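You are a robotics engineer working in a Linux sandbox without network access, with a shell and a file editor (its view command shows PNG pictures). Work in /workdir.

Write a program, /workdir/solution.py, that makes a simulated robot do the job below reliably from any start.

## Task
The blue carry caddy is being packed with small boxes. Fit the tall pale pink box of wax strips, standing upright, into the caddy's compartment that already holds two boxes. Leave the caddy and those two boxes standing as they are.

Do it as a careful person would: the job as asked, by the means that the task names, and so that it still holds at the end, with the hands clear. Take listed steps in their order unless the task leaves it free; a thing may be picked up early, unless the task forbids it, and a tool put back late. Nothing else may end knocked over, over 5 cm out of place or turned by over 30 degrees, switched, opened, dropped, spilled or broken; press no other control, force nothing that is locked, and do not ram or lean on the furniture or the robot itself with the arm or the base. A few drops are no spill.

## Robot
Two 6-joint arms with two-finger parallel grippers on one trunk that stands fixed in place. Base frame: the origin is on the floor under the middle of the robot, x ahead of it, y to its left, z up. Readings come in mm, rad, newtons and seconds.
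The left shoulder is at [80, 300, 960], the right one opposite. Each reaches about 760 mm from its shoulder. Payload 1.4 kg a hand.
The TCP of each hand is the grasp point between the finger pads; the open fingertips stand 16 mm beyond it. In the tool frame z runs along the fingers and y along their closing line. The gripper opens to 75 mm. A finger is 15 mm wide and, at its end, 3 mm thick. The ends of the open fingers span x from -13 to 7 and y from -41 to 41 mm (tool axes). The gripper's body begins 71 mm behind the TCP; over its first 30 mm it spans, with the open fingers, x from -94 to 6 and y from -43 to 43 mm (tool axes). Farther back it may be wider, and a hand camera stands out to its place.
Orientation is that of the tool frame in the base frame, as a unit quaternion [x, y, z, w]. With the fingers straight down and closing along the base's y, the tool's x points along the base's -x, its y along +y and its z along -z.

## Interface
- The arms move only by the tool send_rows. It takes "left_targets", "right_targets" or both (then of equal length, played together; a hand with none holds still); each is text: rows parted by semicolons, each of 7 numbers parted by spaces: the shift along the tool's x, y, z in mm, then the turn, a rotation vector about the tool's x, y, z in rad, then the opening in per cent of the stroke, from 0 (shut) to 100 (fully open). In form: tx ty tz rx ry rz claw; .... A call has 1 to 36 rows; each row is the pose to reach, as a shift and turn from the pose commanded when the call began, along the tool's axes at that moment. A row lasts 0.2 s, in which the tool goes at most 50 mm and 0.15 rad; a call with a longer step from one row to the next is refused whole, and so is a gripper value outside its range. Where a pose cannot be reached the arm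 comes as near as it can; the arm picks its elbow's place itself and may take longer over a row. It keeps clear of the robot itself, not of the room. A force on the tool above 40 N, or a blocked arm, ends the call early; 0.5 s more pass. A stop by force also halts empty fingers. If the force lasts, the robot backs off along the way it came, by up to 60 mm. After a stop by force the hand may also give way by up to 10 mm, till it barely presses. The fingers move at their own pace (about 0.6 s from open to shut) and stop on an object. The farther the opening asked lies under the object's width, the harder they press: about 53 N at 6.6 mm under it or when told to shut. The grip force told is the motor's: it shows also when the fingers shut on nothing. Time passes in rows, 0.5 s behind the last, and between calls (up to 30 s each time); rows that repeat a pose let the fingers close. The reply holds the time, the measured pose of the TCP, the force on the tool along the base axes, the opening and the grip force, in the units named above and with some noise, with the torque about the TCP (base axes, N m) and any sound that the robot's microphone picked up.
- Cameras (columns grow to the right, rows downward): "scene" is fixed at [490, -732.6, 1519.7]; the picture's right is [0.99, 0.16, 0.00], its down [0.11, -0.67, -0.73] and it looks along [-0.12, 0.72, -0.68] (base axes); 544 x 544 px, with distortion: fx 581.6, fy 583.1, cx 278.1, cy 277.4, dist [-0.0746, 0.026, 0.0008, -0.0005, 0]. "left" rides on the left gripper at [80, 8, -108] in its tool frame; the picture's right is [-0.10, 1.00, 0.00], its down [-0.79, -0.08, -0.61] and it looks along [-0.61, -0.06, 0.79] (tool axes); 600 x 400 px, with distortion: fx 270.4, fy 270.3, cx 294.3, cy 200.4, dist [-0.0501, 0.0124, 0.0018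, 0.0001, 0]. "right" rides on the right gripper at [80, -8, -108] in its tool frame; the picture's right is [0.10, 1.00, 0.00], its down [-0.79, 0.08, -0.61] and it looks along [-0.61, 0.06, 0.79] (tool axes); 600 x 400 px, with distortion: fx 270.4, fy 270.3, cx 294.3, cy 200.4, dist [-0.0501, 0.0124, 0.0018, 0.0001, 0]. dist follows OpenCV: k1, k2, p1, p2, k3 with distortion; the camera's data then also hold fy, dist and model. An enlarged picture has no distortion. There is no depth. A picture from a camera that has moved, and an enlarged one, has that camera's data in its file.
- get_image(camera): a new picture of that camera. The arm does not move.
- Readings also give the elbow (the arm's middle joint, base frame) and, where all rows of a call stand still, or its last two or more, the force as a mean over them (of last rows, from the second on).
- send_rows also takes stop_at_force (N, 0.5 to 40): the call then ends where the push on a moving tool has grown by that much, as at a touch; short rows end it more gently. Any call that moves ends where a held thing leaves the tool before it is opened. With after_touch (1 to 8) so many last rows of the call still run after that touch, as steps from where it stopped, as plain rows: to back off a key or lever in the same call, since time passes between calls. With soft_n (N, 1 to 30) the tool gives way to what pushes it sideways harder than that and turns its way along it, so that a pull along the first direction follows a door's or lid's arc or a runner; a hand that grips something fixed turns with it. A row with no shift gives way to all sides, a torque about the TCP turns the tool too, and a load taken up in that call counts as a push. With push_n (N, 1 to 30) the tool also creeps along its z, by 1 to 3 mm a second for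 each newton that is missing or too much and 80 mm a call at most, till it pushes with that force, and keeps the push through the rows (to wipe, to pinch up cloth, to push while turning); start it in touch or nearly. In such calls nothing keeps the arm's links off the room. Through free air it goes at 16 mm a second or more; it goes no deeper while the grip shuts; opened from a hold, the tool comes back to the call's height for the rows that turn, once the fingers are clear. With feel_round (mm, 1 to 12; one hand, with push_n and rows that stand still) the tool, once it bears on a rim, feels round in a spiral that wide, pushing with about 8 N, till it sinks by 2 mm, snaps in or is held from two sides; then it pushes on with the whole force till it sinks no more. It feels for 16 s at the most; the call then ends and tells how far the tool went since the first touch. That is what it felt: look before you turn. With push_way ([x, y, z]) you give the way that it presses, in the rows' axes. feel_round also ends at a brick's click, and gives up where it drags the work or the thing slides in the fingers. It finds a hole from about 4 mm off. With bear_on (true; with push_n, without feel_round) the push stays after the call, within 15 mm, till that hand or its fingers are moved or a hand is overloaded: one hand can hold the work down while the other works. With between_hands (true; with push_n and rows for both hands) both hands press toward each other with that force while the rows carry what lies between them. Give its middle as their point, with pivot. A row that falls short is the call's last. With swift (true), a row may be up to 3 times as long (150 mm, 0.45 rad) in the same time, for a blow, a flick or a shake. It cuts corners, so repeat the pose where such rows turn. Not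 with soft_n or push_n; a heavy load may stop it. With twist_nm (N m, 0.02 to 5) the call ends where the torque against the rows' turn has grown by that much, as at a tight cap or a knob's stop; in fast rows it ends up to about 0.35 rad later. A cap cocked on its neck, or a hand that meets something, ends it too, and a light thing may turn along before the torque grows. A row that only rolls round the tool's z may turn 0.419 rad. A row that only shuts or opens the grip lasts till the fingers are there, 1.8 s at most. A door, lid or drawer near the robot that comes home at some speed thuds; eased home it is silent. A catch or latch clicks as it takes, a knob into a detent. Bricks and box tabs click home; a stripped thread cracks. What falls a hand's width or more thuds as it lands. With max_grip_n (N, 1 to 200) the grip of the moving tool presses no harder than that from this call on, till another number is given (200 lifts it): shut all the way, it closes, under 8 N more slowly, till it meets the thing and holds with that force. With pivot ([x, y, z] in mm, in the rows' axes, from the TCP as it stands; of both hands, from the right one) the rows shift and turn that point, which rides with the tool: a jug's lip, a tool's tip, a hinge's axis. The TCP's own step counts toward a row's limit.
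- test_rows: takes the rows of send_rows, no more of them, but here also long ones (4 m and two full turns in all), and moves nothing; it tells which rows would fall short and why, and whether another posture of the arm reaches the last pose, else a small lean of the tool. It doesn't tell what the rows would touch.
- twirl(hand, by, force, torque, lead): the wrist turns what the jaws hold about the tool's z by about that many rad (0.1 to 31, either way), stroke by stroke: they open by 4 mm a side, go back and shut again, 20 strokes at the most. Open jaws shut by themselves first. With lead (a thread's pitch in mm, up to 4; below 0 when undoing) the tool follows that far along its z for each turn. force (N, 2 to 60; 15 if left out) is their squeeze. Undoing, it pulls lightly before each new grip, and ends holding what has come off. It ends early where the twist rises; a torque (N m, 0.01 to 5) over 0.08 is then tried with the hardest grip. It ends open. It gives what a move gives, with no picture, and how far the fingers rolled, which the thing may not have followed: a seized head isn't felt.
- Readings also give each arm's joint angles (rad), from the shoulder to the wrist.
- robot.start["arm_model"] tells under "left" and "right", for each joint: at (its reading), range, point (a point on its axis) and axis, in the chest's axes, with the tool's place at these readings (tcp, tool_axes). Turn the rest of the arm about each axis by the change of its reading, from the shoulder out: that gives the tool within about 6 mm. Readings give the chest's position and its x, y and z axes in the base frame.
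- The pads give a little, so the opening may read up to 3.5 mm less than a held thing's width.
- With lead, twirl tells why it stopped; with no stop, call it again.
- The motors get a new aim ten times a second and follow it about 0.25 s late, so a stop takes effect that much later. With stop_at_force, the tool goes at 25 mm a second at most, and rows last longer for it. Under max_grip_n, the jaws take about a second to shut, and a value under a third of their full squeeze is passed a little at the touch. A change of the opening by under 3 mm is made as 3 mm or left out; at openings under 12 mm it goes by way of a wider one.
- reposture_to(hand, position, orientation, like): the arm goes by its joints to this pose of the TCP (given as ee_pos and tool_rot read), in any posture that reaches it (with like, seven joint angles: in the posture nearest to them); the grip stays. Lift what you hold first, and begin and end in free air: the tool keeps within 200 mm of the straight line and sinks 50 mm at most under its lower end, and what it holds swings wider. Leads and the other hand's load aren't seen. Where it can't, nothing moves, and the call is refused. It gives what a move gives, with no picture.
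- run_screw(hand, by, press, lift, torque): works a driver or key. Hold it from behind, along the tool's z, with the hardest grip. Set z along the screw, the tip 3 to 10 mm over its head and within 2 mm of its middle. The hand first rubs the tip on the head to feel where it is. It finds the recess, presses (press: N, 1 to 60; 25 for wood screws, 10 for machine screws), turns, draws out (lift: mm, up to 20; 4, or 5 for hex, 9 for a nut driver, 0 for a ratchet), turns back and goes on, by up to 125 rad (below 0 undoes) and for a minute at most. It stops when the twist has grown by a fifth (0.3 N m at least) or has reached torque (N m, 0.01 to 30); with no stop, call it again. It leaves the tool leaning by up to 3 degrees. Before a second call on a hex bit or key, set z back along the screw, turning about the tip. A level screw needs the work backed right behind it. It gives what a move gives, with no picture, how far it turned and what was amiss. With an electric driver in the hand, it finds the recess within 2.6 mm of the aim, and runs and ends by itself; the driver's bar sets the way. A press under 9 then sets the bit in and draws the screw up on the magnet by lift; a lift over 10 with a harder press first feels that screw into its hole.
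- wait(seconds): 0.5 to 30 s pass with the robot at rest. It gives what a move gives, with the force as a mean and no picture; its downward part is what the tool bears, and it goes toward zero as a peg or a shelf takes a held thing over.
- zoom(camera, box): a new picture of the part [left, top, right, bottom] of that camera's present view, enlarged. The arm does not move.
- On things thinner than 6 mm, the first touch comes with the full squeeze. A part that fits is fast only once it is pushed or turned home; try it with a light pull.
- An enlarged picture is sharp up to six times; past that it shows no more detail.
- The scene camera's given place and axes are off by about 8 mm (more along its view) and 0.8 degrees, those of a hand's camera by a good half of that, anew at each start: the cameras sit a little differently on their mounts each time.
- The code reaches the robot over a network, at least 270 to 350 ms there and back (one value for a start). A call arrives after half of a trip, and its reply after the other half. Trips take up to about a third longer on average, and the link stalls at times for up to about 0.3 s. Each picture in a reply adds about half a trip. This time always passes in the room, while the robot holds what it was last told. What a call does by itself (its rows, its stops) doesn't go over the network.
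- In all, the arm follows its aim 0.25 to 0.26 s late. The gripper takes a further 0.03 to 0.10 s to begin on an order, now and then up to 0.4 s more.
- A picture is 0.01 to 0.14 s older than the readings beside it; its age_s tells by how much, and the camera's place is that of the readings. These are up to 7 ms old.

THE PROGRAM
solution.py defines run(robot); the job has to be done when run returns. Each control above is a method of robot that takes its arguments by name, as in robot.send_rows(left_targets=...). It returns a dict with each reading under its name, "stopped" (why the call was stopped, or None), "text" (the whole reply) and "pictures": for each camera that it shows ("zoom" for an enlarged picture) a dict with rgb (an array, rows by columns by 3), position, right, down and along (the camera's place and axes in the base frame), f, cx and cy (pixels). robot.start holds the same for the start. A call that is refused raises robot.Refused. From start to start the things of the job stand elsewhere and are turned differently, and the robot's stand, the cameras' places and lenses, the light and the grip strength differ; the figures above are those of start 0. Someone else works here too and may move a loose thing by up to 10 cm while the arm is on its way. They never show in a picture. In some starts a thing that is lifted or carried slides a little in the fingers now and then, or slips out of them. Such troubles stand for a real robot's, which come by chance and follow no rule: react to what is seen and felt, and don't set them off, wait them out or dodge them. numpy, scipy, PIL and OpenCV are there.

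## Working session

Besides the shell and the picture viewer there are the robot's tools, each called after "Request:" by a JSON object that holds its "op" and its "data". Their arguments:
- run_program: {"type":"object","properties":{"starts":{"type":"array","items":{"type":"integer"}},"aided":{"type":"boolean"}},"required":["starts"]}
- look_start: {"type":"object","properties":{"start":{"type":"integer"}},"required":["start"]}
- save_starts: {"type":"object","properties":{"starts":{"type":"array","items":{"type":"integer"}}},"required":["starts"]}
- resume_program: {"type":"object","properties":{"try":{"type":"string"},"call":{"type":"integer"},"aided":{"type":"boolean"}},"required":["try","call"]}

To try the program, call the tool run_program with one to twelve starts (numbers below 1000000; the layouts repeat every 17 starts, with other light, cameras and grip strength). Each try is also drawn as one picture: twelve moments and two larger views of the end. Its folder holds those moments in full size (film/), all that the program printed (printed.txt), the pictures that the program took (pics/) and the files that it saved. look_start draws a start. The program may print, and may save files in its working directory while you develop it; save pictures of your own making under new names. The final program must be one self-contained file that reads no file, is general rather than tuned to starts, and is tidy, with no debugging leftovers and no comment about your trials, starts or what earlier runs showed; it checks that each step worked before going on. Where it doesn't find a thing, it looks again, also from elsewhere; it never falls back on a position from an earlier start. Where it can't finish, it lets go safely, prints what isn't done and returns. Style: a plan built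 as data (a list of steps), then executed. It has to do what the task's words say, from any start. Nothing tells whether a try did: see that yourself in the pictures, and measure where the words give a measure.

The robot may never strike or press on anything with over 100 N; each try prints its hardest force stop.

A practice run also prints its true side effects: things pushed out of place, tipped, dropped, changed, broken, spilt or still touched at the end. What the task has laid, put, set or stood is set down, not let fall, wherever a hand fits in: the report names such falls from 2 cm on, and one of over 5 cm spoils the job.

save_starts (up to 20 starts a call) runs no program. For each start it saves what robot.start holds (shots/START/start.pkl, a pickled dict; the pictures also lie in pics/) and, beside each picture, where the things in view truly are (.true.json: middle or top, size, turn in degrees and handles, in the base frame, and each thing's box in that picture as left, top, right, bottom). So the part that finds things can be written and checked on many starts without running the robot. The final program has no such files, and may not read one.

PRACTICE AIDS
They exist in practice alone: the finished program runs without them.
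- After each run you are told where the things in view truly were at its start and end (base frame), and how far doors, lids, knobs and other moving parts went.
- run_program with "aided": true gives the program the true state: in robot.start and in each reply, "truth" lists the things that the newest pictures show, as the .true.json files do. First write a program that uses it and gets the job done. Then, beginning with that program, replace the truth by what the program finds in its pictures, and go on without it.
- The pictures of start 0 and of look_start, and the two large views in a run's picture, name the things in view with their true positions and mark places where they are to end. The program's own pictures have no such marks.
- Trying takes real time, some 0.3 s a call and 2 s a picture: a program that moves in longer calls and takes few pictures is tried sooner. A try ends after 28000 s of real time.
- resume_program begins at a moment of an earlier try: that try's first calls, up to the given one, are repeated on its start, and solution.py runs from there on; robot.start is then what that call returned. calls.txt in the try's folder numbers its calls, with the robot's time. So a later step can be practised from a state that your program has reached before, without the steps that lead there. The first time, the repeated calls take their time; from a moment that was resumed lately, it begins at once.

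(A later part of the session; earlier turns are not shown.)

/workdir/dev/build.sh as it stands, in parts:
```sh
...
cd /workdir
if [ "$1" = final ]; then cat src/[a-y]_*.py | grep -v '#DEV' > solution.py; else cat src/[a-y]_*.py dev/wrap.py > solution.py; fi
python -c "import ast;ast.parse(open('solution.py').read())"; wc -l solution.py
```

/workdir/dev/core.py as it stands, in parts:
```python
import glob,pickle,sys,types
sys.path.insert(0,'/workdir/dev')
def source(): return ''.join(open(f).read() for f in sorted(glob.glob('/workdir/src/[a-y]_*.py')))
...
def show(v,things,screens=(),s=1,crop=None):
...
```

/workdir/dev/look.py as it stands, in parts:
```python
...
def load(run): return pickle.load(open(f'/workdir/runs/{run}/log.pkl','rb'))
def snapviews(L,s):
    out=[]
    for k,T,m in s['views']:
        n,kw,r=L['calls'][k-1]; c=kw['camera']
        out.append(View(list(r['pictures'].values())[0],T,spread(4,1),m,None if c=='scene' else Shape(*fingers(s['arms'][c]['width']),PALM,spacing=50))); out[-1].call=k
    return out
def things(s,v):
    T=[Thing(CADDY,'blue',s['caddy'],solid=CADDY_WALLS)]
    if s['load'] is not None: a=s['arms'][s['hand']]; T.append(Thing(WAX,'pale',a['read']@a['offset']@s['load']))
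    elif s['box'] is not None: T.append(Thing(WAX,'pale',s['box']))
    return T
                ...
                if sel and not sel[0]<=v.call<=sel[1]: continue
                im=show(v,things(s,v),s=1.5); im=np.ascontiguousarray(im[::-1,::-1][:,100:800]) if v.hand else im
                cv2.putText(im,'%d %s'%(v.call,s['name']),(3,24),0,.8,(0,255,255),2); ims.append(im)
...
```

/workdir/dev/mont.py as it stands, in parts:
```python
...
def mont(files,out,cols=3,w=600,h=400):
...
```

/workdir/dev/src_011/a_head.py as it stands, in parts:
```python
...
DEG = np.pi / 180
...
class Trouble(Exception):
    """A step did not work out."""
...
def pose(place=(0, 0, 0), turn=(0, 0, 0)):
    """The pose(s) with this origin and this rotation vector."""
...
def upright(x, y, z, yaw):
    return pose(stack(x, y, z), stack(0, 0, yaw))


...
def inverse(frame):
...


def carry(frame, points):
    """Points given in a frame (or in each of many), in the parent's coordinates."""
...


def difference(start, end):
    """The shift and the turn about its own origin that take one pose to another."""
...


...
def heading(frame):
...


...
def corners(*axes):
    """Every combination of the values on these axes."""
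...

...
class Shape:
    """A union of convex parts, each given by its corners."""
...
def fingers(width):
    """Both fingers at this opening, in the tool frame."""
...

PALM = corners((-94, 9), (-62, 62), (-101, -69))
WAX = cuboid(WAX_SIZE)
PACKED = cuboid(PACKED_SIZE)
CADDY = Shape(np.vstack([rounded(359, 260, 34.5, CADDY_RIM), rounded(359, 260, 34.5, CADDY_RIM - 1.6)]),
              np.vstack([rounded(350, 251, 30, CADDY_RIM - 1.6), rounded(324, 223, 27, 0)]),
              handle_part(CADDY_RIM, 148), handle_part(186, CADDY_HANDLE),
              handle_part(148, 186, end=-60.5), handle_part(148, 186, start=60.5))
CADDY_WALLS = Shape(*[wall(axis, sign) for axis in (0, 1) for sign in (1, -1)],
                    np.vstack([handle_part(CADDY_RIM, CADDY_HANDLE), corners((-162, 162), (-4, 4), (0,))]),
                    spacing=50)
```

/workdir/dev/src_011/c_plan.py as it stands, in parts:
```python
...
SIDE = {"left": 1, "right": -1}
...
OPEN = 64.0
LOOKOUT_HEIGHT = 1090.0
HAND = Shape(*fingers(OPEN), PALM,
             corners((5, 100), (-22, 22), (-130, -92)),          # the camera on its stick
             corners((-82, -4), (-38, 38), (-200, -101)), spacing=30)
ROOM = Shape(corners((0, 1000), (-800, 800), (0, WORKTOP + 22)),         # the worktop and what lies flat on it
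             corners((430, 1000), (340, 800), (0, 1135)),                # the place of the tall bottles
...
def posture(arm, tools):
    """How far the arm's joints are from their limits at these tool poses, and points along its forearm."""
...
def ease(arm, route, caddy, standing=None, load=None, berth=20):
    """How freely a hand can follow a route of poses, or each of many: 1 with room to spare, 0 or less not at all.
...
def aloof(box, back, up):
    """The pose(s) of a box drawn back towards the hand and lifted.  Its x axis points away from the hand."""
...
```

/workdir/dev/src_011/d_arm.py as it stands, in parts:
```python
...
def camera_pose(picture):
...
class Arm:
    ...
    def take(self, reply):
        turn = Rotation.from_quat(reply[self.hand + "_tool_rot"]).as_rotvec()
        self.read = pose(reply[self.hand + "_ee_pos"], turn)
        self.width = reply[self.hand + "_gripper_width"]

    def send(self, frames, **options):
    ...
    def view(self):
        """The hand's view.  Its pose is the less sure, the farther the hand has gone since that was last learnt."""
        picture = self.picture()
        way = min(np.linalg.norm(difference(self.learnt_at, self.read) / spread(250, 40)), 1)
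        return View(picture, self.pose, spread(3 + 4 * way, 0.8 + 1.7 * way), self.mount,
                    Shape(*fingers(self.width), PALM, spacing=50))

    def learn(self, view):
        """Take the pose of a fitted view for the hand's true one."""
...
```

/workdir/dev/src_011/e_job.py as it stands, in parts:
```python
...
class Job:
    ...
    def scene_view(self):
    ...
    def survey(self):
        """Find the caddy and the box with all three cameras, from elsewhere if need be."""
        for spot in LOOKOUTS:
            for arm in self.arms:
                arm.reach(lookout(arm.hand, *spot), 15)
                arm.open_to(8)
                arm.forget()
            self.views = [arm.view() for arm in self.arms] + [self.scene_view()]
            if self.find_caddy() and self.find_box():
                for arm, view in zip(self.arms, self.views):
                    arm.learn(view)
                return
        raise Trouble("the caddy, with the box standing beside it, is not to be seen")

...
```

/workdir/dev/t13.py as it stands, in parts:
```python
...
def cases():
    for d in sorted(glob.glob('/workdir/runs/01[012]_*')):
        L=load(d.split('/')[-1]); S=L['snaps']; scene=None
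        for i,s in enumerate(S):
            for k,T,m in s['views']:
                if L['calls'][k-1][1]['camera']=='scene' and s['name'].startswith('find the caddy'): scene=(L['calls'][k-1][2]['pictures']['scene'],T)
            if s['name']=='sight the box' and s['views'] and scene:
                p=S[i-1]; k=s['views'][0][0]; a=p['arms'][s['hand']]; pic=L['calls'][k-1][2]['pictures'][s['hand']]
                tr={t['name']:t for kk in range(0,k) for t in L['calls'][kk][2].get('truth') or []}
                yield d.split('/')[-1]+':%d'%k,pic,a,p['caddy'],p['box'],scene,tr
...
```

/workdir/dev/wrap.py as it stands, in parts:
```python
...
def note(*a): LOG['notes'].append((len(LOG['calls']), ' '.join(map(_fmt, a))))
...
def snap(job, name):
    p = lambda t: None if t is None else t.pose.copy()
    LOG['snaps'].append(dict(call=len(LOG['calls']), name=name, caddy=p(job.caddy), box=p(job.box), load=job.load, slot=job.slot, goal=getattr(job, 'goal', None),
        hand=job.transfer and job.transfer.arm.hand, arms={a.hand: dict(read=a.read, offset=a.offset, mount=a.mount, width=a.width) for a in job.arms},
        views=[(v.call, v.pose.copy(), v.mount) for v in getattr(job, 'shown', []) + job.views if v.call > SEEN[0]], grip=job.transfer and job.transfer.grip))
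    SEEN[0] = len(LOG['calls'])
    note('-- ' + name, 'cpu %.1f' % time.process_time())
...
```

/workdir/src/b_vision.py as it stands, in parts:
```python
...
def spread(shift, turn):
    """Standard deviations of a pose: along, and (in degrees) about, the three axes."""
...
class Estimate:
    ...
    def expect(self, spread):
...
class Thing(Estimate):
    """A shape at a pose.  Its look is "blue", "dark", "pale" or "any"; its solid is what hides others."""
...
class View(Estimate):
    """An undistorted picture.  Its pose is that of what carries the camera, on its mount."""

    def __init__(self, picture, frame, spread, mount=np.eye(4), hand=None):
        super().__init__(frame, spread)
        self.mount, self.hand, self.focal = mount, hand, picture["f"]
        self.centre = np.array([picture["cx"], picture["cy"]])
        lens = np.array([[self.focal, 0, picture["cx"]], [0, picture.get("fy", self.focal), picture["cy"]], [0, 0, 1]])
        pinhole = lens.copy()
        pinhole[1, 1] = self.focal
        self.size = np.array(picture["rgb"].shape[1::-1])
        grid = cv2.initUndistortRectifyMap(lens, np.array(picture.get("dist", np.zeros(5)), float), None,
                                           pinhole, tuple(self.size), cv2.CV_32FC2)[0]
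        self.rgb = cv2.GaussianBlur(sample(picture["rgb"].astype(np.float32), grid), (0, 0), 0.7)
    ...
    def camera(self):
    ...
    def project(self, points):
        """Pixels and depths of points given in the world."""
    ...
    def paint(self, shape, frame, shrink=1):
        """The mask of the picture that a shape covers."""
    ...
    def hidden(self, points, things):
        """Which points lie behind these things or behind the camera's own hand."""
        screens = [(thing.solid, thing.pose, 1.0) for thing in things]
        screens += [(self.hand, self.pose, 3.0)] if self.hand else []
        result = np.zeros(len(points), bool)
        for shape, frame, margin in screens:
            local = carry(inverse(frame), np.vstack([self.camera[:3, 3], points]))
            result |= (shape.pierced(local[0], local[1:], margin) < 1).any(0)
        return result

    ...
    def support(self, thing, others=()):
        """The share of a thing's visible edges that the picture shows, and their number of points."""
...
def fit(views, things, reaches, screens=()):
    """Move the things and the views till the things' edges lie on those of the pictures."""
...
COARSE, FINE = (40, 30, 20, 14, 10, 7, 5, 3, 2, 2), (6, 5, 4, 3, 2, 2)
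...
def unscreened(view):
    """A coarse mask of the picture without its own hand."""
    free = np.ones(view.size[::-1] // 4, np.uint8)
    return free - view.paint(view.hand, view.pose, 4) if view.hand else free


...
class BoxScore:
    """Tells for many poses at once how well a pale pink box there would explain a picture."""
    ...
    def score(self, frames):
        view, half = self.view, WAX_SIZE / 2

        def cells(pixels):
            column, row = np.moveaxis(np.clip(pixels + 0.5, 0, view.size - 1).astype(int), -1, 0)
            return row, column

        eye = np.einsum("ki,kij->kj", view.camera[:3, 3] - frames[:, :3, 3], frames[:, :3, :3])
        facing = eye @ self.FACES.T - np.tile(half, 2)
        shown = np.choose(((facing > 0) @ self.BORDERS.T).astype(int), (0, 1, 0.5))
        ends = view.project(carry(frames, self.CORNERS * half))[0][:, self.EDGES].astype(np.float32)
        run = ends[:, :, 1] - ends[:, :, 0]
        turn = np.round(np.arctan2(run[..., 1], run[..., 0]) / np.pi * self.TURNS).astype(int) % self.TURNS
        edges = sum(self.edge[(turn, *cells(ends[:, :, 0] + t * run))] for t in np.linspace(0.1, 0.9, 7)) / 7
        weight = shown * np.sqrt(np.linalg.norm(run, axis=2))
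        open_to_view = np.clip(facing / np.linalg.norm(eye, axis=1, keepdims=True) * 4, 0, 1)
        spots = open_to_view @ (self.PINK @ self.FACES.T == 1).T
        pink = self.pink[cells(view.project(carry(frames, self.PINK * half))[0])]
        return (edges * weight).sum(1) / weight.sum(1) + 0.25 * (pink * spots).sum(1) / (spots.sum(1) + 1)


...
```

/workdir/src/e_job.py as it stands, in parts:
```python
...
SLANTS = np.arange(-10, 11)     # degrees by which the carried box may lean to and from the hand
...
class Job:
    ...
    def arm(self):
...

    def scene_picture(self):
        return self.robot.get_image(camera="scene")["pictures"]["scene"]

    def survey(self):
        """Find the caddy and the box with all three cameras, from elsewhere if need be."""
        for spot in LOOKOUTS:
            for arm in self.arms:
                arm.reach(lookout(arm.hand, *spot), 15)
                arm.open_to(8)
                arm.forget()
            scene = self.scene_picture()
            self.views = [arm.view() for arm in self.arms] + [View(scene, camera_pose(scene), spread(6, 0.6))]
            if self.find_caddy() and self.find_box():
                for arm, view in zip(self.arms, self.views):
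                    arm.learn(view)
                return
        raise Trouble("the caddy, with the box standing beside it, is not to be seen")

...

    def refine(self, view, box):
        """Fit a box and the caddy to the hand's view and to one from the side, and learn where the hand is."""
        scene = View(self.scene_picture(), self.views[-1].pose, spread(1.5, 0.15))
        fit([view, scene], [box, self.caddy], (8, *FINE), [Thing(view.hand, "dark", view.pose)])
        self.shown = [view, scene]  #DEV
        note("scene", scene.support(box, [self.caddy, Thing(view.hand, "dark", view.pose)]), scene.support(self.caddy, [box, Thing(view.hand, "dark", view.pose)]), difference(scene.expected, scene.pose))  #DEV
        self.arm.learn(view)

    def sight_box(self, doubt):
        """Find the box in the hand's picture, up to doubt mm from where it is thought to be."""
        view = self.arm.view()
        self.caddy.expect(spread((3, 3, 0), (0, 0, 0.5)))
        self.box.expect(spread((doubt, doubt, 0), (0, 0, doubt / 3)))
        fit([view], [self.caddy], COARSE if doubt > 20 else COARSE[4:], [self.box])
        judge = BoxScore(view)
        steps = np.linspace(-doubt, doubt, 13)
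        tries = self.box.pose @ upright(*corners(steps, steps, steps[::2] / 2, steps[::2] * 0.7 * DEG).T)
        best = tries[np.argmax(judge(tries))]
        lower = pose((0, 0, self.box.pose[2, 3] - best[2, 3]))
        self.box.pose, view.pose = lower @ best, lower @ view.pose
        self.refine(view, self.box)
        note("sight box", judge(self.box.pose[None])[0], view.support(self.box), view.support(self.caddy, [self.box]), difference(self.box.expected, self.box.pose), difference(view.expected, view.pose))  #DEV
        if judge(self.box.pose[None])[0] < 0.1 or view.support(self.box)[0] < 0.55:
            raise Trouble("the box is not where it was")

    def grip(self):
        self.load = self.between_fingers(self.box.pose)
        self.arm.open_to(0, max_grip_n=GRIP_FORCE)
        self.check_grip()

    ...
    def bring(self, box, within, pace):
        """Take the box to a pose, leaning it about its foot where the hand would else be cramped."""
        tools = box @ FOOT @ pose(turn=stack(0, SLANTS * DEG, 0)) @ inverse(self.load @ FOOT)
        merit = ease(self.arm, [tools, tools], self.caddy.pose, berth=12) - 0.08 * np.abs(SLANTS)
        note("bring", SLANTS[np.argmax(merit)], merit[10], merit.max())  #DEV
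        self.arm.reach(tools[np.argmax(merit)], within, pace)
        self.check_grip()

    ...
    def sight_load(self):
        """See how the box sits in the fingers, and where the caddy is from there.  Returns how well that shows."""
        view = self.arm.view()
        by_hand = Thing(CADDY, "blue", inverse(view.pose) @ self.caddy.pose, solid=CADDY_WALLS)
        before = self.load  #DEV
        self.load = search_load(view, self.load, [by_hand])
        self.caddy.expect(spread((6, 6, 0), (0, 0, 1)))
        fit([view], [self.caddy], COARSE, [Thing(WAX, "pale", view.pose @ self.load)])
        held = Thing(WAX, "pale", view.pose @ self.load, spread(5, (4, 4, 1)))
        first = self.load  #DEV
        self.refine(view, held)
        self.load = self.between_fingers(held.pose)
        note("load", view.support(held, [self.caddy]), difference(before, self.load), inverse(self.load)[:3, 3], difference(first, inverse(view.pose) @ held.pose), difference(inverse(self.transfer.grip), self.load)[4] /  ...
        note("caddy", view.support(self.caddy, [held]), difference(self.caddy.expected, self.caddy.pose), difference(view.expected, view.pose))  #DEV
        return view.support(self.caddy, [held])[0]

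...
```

View /workdir/pics/m.png

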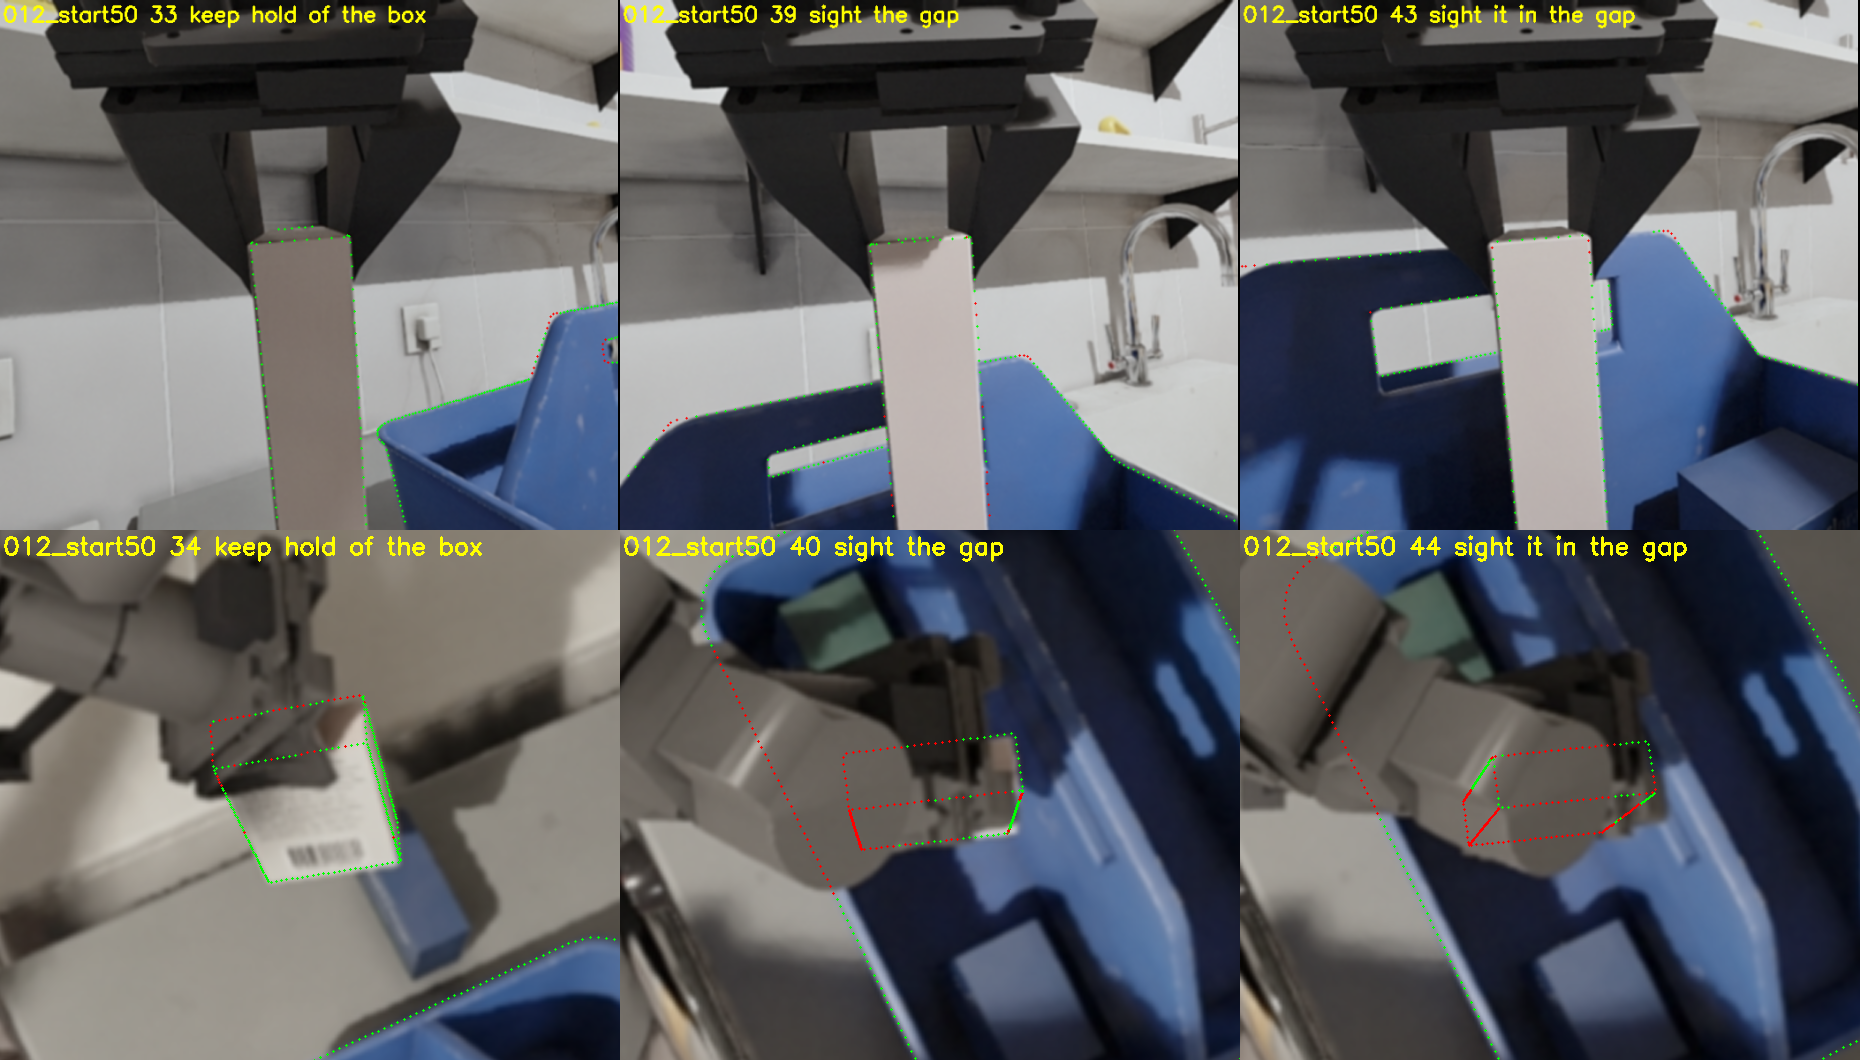

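```bash
cd /workdir; python - <<'E'
import pickle,glob,numpy as np
P={}
for d in glob.glob('runs/0[01]*_start*/log.pkl'):
    s=int(d.split('start')[1].split('/')[0])
    if s in P: continue
    try: L=pickle.load(open(d,'rb')); P[s]=L['start']['pictures']['scene']['position']
    except Exception as e: pass
for d in glob.glob('shots/*/start.pkl'):
    P[int(d.split('/')[1])]=pickle.load(open(d,'rb'))['pictures']['scene']['position']
print(' '.join('%d:(%d,%d,%d)'%(s,*P[s]) for s in sorted(P)))
E
python - <<'E'
p='/workdir/src/e_job.py'; s=open(p).read()
def rep(a,b):
    global s
    assert s.count(a)==1,(s.count(a),a); s=s.replace(a,b)
a=s.index('    def refine'); b=s.index('    def grip(self)')
s=s[:a]+'''    def both_views(self):
        """The working hand's view and a new one of the scene camera."""
        return self.arm.view(), View(self.scene_picture(), self.views[-1].pose, spread(1.5, 0.15))

    def refine(self, view, scene, box):
        """Fit a box and the caddy to both views, and learn where the hand is."""
        fit([view, scene], [box, self.caddy], (8, *FINE), [Thing(view.hand, "dark", view.pose)])
        self.shown = [view, scene]  #DEV
        note("scene", scene.support(box, [self.caddy, Thing(view.hand, "dark", view.pose)]), scene.support(self.caddy, [box, Thing(view.hand, "dark", view.pose)]), difference(scene.expected, scene.pose))  #DEV
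        self.arm.learn(view)

    def sight_box(self, doubt):
        """Find the box again, up to doubt mm from where the hand's camera should show it."""
        view, scene = self.both_views()
        self.caddy.expect(spread((3, 3, 0), (0, 0, 0.5)))
        self.box.expect(spread((doubt, doubt, 0), (0, 0, doubt / 3)))
        fit([view], [self.caddy], COARSE if doubt > 20 else COARSE[4:], [self.box])
        judge, steps = BoxScore(view), np.linspace(-doubt, doubt, 13)
        x, y, z, yaw = corners(steps, steps, steps[::2] / 2, steps[::2] * 0.7).T
        tries = self.box.pose @ upright(x, y, 0, yaw * DEG)
        best = np.argmax(judge(aloof(tries, 0, z)) + BoxScore(scene)(tries)
                         - 0.002 * np.linalg.norm([x, y, z, yaw], axis=0))
        self.box.pose, view.pose = tries[best], pose((0, 0, -z[best])) @ view.pose
        self.refine(view, scene, self.box)
        note("sight box", judge(self.box.pose[None])[0], view.support(self.box), view.support(self.caddy, [self.box]), difference(self.box.expected, self.box.pose), difference(view.expected, view.pose))  #DEV
        moved = np.linalg.norm(difference(self.transfer.source, self.box.pose)[:3])
        if moved > 20 or judge(self.box.pose[None])[0] < 0.1 or view.support(self.box)[0] < 0.55:
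            raise Trouble("the box is not where it was")

'''+s[b:]
rep('''        view = self.arm.view()
        by_hand''','''        view, scene = self.both_views()
        by_hand''')
rep('self.refine(view, held)','self.refine(view, scene, held)')
rep('''        merit = ease(self.arm, [tools, tools], self.caddy.pose, berth=12) - 0.08 * np.abs(SLANTS)
''','''        merit = np.minimum(ease(self.arm, [tools, tools], self.caddy.pose, berth=12), 0.5) - 0.05 * np.abs(SLANTS)
''')
open(p,'w').write(s)
p='/workdir/src/b_vision.py'; s=open(p).read()
rep('(edges * weight).sum(1) / weight.sum(1) + 0.25','(edges * weight).sum(1) / (weight.sum(1) + 1e-6) + 0.25')
open(p,'w').write(s)
p='/workdir/src/a_head.py'; s=open(p).read()
rep('''PALM = corners((-94, 9), (-62, 62), (-101, -69))
''','''PALM = corners((-94, 9), (-62, 62), (-101, -69))
WRIST = corners((-90, 10), (-48, 48), (-260, -101))
''')
open(p,'w').write(s)
p='/workdir/src/d_arm.py'; s=open(p).read()
rep('Shape(*fingers(self.width), PALM, spacing=50))','Shape(*fingers(self.width), PALM, WRIST, spacing=50))')
open(p,'w').write(s)
E
cd dev; cat > /tmp/v.py <<'E'
import sys; sys.path.insert(0,'/workdir/dev')
from look import *
ims=[]
for run,calls in (('012_start50',(37,40,44)),('012_start34',(23,37)),('012_start44',(71,))):
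    L=load(run)
    for s in L['snaps']:
        if s['caddy'] is None: continue
        for v in snapviews(L,s):
            if v.call in calls:
                T=things(s,v); a=s['arms'][s['hand']]
                T.append(Thing(Shape(*fingers(a['width']),PALM,WRIST),'dark',a['read']@a['offset']))
                im=show(v,T,s=2.4,crop=(T[1].pose[:3,3]+(-50,0,60),620,530))
                cv2.putText(im,'%s %d %s'%(run,v.call,s['name']),(3,24),0,.8,(0,255,255),2); ims.append(im)
mont(ims,'/workdir/pics/m.png',3,620,530)
E
python /tmp/v.py
```

```text
0:(490,-732,1519) 1:(636,-678,1417) 2:(610,-578,1603) 3:(135,926,1747) 4:(239,-235,1789) 5:(627,-428,2135) 6:(716,-684,1495) 7:(193,803,1868) 8:(107,378,1724) 9:(516,-487,2100) 10:(103,-316,1786) 11:(207,463,1651) 12:(-61,-151,2076) 13:(475,-761,1482) 14:(154,-136,1878) 15:(601,-264,1785) 16:(188,-182,1830) 17:(519,-734,1509) 18:(27,584,1981) 19:(336,-897,1831) 20:(309,-254,1834) 21:(146,-214,1776) 22:(609,-287,1813) 23:(761,-1290,1965) 24:(482,707,1497) 25:(218,456,1705) 26:(233,-520,1694) 27:(-70,-298,2117) 28:(702,-610,1503) 29:(168,-515,1600) 30:(275,-759,1454) 31:(264,-300,1851) 32:(215,-519,1641) 33:(376,-242,1827) 34:(76,658,1983) 35:(586,-698,1412) 36:(189,-596,1615) 37:(412,-277,1828) 38:(427,-212,1802) 39:(131,578,2000) 40:(197,552,1635) 41:(361,483,1715) 42:(79,385,1708) 43:(540,-256,1795) 44:(-338,741,1624) 45:(37,340,1679) 46:(457,-604,1546) 47:(230,624,2000) 48:(-94,-150,2173) 49:(240,-447,1702) 50:(243,-192,1833) 51:(293,687,2005) 52:(-11,686,1267) 53:(339,-910,1816) 54:(186,-155,1841) 56:(205,506,1631)
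```

View /workdir/pics/m.png

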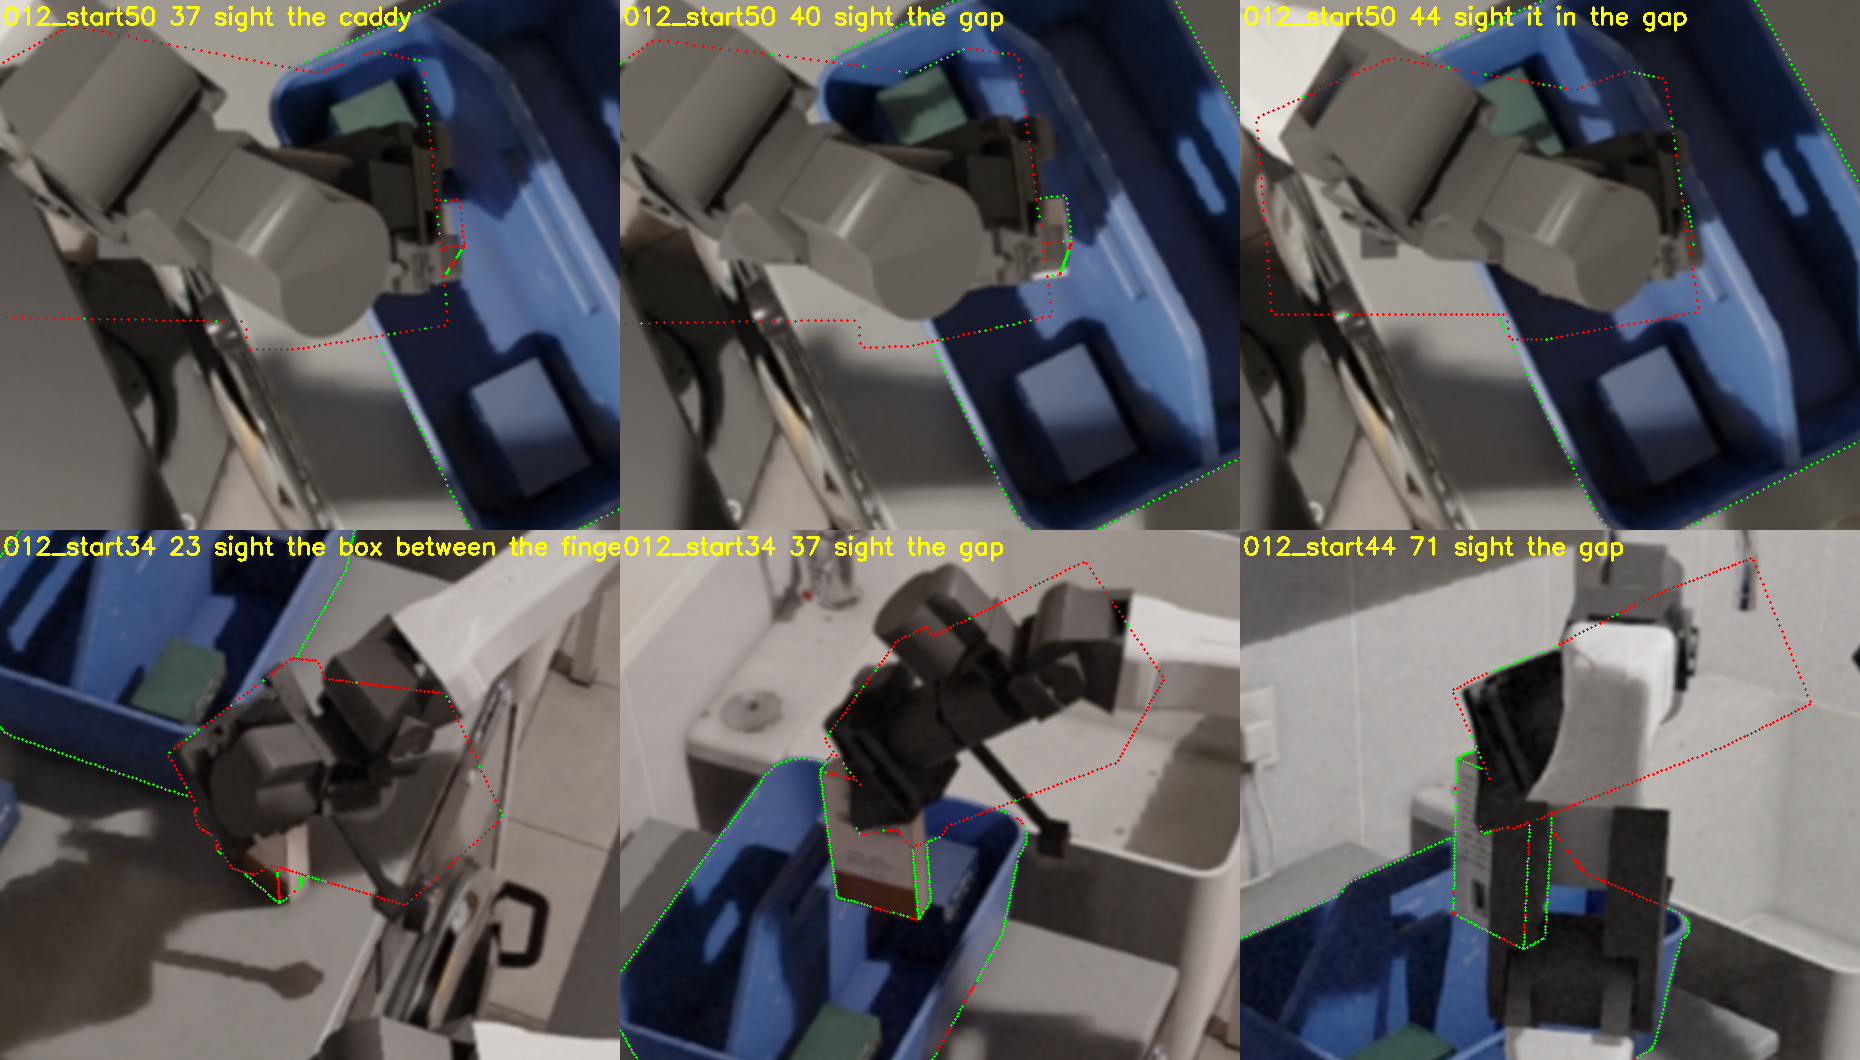

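```bash
cd /workdir/dev; cat > t14.py <<'E'
from t13 import *
def sight2(pic,a,caddy,box,pen,sp,doubt=36):
    view=View(pic,a['read']@a['offset'],spread(7,2.5),a['mount'],Shape(*fingers(a['width']),PALM,spacing=50))
    C=Thing(CADDY,'blue',caddy,spread((3,3,0),(0,0,.5)),CADDY_WALLS); B=Thing(WAX,'pale',box,spread((sp,sp,0),(0,0,sp/2)))
    fit([view],[C],COARSE,[B]); judge=BoxScore(view)
    steps=np.linspace(-doubt,doubt,13); x,y,z,yaw=corners(steps,steps,steps[::2]/2,steps[::2]*.7).T
    tries=B.pose@upright(x,y,0,yaw*DEG); best=np.argmax(judge(aloof(tries,0,z))-pen*np.linalg.norm([x,y,z,yaw],axis=0))
    B.pose,view.pose=tries[best],pose((0,0,-z[best]))@view.pose
    fit([view],[B,C],(8,*FINE))
    return B,C,judge(B.pose[None])[0],view.support(B)[0]
CS=list(cases()); mode=float(sys.argv[1])
for pen,sp,doubt in eval(sys.argv[2]):
    rng=np.random.default_rng(0); R=[]
    for name,pic,a,caddy,box,scene,tr in CS:
        t=tr['wax strips box']; an=rng.uniform(0,7); box=pose((mode*np.cos(an),mode*np.sin(an),0))@box
        B,C,j,s=sight2(pic,a,caddy,box,pen,sp,doubt)
        e=(B.pose[:2,3]-C.pose[:2,3])-(np.array(t['centre'][:2])-tr['carry caddy']['centre'][:2]); dy=(heading(B.pose)/DEG-t['yaw']+90)%180-90
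        R.append((np.linalg.norm(e),abs(dy),j,s,np.linalg.norm((B.pose-box)[:2,3])))
    R=np.array(R); acc=(R[:,2]>=.1)&(R[:,3]>=.55)&(R[:,4]<20)
    print(mode,pen,sp,doubt,'accepted',acc.sum(),'of',len(R),'worst',np.sort(R[acc,0])[::-1][:8].round(),'yaw',np.sort(R[acc,1])[::-1][:4].round(),'least j,s',np.sort(R[:,2])[:3],np.sort(R[:,3])[:4],flush=True)
E
python t14.py 0 "[(.004,4,36),(.008,4,36),(.004,2,18)]" & python t14.py 0 "[(.006,2,24),(.006,4,18),(.012,2,18)]"; wait
```

```text
0.0 0.004 4 36 accepted 79 of 79 worst [14. 13. 12. 12. 12. 11. 10.  9.] yaw [7. 6. 5. 5.] least j,s [0.17 0.19 0.19] [0.71 0.79 0.8  0.82]
0.0 0.006 2 24 accepted 79 of 79 worst [14. 13. 12. 12.  9.  9.  9.  8.] yaw [7. 6. 5. 3.] least j,s [0.17 0.18 0.2 ] [0.72 0.73 0.74 0.74]
0.0 0.008 4 36 accepted 79 of 79 worst [14. 13. 12. 12. 12. 11. 10.  9.] yaw [7. 6. 5. 3.] least j,s [0.17 0.19 0.19] [0.71 0.79 0.8  0.82]
0.0 0.006 4 18 accepted 79 of 79 worst [14. 13. 12. 12. 10.  9.  9.  9.] yaw [7. 6. 5. 3.] least j,s [0.19 0.19 0.2 ] [0.79 0.81 0.82 0.83]
0.0 0.004 2 18 accepted 79 of 79 worst [14. 13. 12. 12.  9.  9.  9.  6.] yaw [7. 6. 5. 3.] least j,s [0.18 0.19 0.21] [0.7  0.79 0.79 0.81]
0.0 0.012 2 18 accepted 79 of 79 worst [14. 13. 12. 12.  9.  9.  9.  8.] yaw [7. 6. 5. 3.] least j,s [0.17 0.18 0.2 ] [0.72 0.74 0.74 0.79]
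```

```bash
cd /workdir/dev; python - <<'E'
s=open('t13.py').read()
s=s.replace("if s['name']=='sight the box' and s['views'] and scene:","if s['name'].startswith('find the caddy'): first=True\n            if s['name']=='sight the box' and s['views'] and scene and first:\n                first=False")
open('t13.py','w').write(s)
E
(python t14.py 0 "[(.004,4,36),(.006,4,18),(.006,2,18)]"; python t14.py 12 "[(.004,4,36),(.006,4,18)]"; python t14.py 25 "[(.004,4,36),(.006,4,18)]") & (python t14.py 40 "[(.004,4,36),(.006,4,18)]"; python t14.py 60 "[(.004,4,36),(.006,4,18)]";  python t14.py 95 "[(.004,4,36),(.006,4,18)]"); wait
```

```text
40.0 0.004 4 36 accepted 23 of 43 worst [41. 39. 37. 36. 36. 32. 30. 29.] yaw [8. 4. 4. 4.] least j,s [-0.    0.07  0.09] [0.32 0.39 0.53 0.55]
0.0 0.004 4 36 accepted 43 of 43 worst [12. 11. 10.  8.  8.  8.  7.  6.] yaw [5. 3. 2. 2.] least j,s [0.17 0.19 0.19] [0.71 0.79 0.8  0.82]
40.0 0.006 4 18 accepted 13 of 43 worst [42. 40. 39. 36. 34. 28. 28. 28.] yaw [5. 3. 3. 3.] least j,s [-0.2  -0.2  -0.12] [0.13 0.15 0.23 0.26]
0.0 0.006 4 18 accepted 43 of 43 worst [10.  7.  6.  6.  5.  4.  4.  4.] yaw [2. 2. 1. 1.] least j,s [0.19 0.19 0.2 ] [0.79 0.81 0.83 0.83]
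60.0 0.004 4 36 accepted 6 of 43 worst [58. 58. 57. 56. 53. 44.] yaw [9. 4. 2. 2.] least j,s [-0.26 -0.22 -0.21] [0.12 0.14 0.14 0.15]
0.0 0.006 2 18 accepted 43 of 43 worst [8. 5. 4. 4. 4. 4. 4. 4.] yaw [2. 2. 2. 1.] least j,s [0.18 0.19 0.21] [0.79 0.79 0.8  0.83]
60.0 0.006 4 18 accepted 5 of 43 worst [60. 57. 57. 56. 55.] yaw [3. 3. 3. 2.] least j,s [-0.25 -0.24 -0.23] [0.08 0.11 0.12 0.13]
12.0 0.004 4 36 accepted 43 of 43 worst [18. 12. 11.  9.  9.  8.  8.  7.] yaw [3. 3. 3. 2.] least j,s [0.17 0.17 0.19] [0.69 0.71 0.74 0.79]
95.0 0.004 4 36 accepted 2 of 43 worst [91. 87.] yaw [7. 6.] least j,s [-0.33 -0.29 -0.23] [0.07 0.09 0.09 0.1 ]
12.0 0.006 4 18 accepted 43 of 43 worst [11.  9.  9.  8.  8.  7.  7.  7.] yaw [3. 3. 3. 2.] least j,s [0.17 0.17 0.19] [0.68 0.71 0.8  0.8 ]
95.0 0.006 4 18 accepted 1 of 43 worst [91.] yaw [6.] least j,s [-0.33 -0.33 -0.29] [0.07 0.08 0.09 0.09]
25.0 0.004 4 36 accepted 43 of 43 worst [23. 20. 20. 19. 16. 16. 15. 14.] yaw [5. 3. 3. 3.] least j,s [0.16 0.19 0.2 ] [0.59 0.62 0.69 0.73]
25.0 0.006 4 18 accepted 41 of 43 worst [23. 20. 20. 18. 18. 16. 16. 15.] yaw [4. 4. 4. 3.] least j,s [0.03 0.08 0.18] [0.62 0.64 0.64 0.67]
```

```bash
cd /workdir; python - <<'E'
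def edit(p):
    global s,path
    path=p; s=open(p).read()
def save(): open(path,'w').write(s)
def rep(a,b,n=1):
    global s
    assert s.count(a)==n,(s.count(a),a); s=s.replace(a,b)
edit('src/a_head.py')
rep('''WRIST = corners((-90, 10), (-48, 48), (-260, -101))
''','''WRIST = corners((-82, -4), (-38, 38), (-200, -101))
CAMERA_STICK = corners((5, 100), (-22, 22), (-130, -92))
''')
save()
edit('src/c_plan.py')
rep('''HAND = Shape(*fingers(OPEN), PALM,
             corners((5, 100), (-22, 22), (-130, -92)),          # the camera on its stick
             corners((-82, -4), (-38, 38), (-200, -101)), spacing=30)
''','''HAND = Shape(*fingers(OPEN), PALM, WRIST, CAMERA_STICK, spacing=30)
''')
save()
edit('src/b_vision.py')
rep('''    """An undistorted picture.  Its pose is that of what carries the camera, on its mount."""

    def __init__(self, picture, frame, spread, mount=np.eye(4), hand=None):
        super().__init__(frame, spread)
        self.mount, self.hand, self.focal = mount, hand, picture["f"]''','''    """An undistorted picture.  Its pose is that of what carries the camera, on its mount; in that frame
    the body is given, the parts of the robot that may be in the way."""

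    def __init__(self, picture, frame, spread, mount=np.eye(4), body=None):
        super().__init__(frame, spread)
        self.mount, self.body, self.focal = mount, body, picture["f"]''')
rep("behind the camera's own hand.","behind the robot's body.")
rep("[(self.hand, self.pose, 3.0)] if self.hand else []","[(self.body, self.pose, 3.0)] if self.body else []")
rep('''    """A coarse mask of the picture without its own hand."""
    free = np.ones(view.size[::-1] // 4, np.uint8)
    return free - view.paint(view.hand, view.pose, 4) if view.hand else free
''','''    """A coarse mask of the picture without the robot's body."""
    return 1 - view.paint(view.body, view.pose, 4)
''')
save()
edit('src/d_arm.py')
rep('Shape(*fingers(self.width), PALM, WRIST, spacing=50))','Shape(*fingers(self.width), PALM, spacing=50))')
rep('''        self.width = reply[self.hand + "_gripper_width"]
''','''        self.width, self.elbow = reply[self.hand + "_gripper_width"], reply[self.hand + "_elbow"]

    def parts(self):
        """The corners of the convex parts that enclose the whole arm."""
        joints = [(80, 300 * SIDE[self.hand], 960), self.elbow, *posture(self, self.pose)[1][::-1]]
        links = [np.vstack([corners(*[(-40, 40)] * 3) + joint for joint in pair]) for pair in zip(joints, joints[1:])]
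        return links + [carry(self.pose, part) for part in (*fingers(self.width), PALM, WRIST, CAMERA_STICK)]
''')
save()
edit('src/e_job.py')
rep('''    def scene_picture(self):
        return self.robot.get_image(camera="scene")["pictures"]["scene"]
''','''    def scene_view(self, known=None):
        """A new view of the scene camera, whose true pose may be known from an earlier one."""
        picture = self.robot.get_image(camera="scene")["pictures"]["scene"]
        frame, doubt = (known.pose, spread(1.5, 0.15)) if known else (camera_pose(picture), spread(6, 0.6))
        body = Shape(*[carry(inverse(frame), part) for arm in self.arms for part in arm.parts()], spacing=200)
        return View(picture, frame, doubt, body=body)
''')
rep('''            scene = self.scene_picture()
            self.views = [arm.view() for arm in self.arms] + [View(scene, camera_pose(scene), spread(6, 0.6))]
''','''            self.views = [arm.view() for arm in self.arms] + [self.scene_view()]
''')
a=s.index('    def both_views'); b=s.index('    def sight_box')
s=s[:a]+'''    def refine(self, view, scene, box):
        """Fit a box and the caddy to the hand's view and the scene camera's, and learn where the hand is."""
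        fit([view, scene], [box, self.caddy], (8, *FINE))
        self.shown = [view, scene]  #DEV
        note("scene", scene.support(box, [self.caddy]), scene.support(self.caddy, [box]), difference(scene.expected, scene.pose))  #DEV
        self.arm.learn(view)

'''+s[b:]
rep('self.both_views()','self.arm.view(), self.scene_view(self.views[-1])',2)
save()
edit('dev/wrap.py')
rep("(v.call, v.pose.copy(), v.mount) for","(v.call, v.pose.copy(), v.mount, v.body.parts) for")
save()
edit('dev/look.py')
rep("for k,T,m in s['views']:","for k,T,m,*parts in s['views']:")
rep("None if c=='scene' else Shape(*fingers(s['arms'][c]['width']),PALM,spacing=50)))","Shape(*parts[0],spacing=6) if parts else None if c=='scene' else Shape(*fingers(s['arms'][c]['width']),PALM,spacing=50))); out[-1].hand=c!='scene'")
rep("""im=show(v,things(s,v),s=1.5); im=np.ascontiguousarray(im[::-1,::-1][:,100:800]) if v.hand else im""",
"""T=things(s,v)
                if v.hand: im=np.ascontiguousarray(show(v,T,s=1.5)[::-1,::-1][:,100:800])
                else:
                    im=show(v,T,s=2); m=cv2.resize(v.paint(v.body,v.pose),None,fx=2,fy=2); cv2.drawContours(im,cv2.findContours(m,1,2)[0],-1,(0,255,255),1)
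                    c=np.clip((v.project(T[-1].pose[None,:3,3])[0][0]*2).astype(int)-(350,300),0,(388,488)); im=np.ascontiguousarray(im[c[1]:c[1]+600,c[0]:c[0]+700])""")
save()
edit('dev/t13.py'); rep("for k,T,m in s['views']","for k,T,m,*_ in s['views']"); save()
E
dev/build.sh
```

```text
1111 solution.py
```

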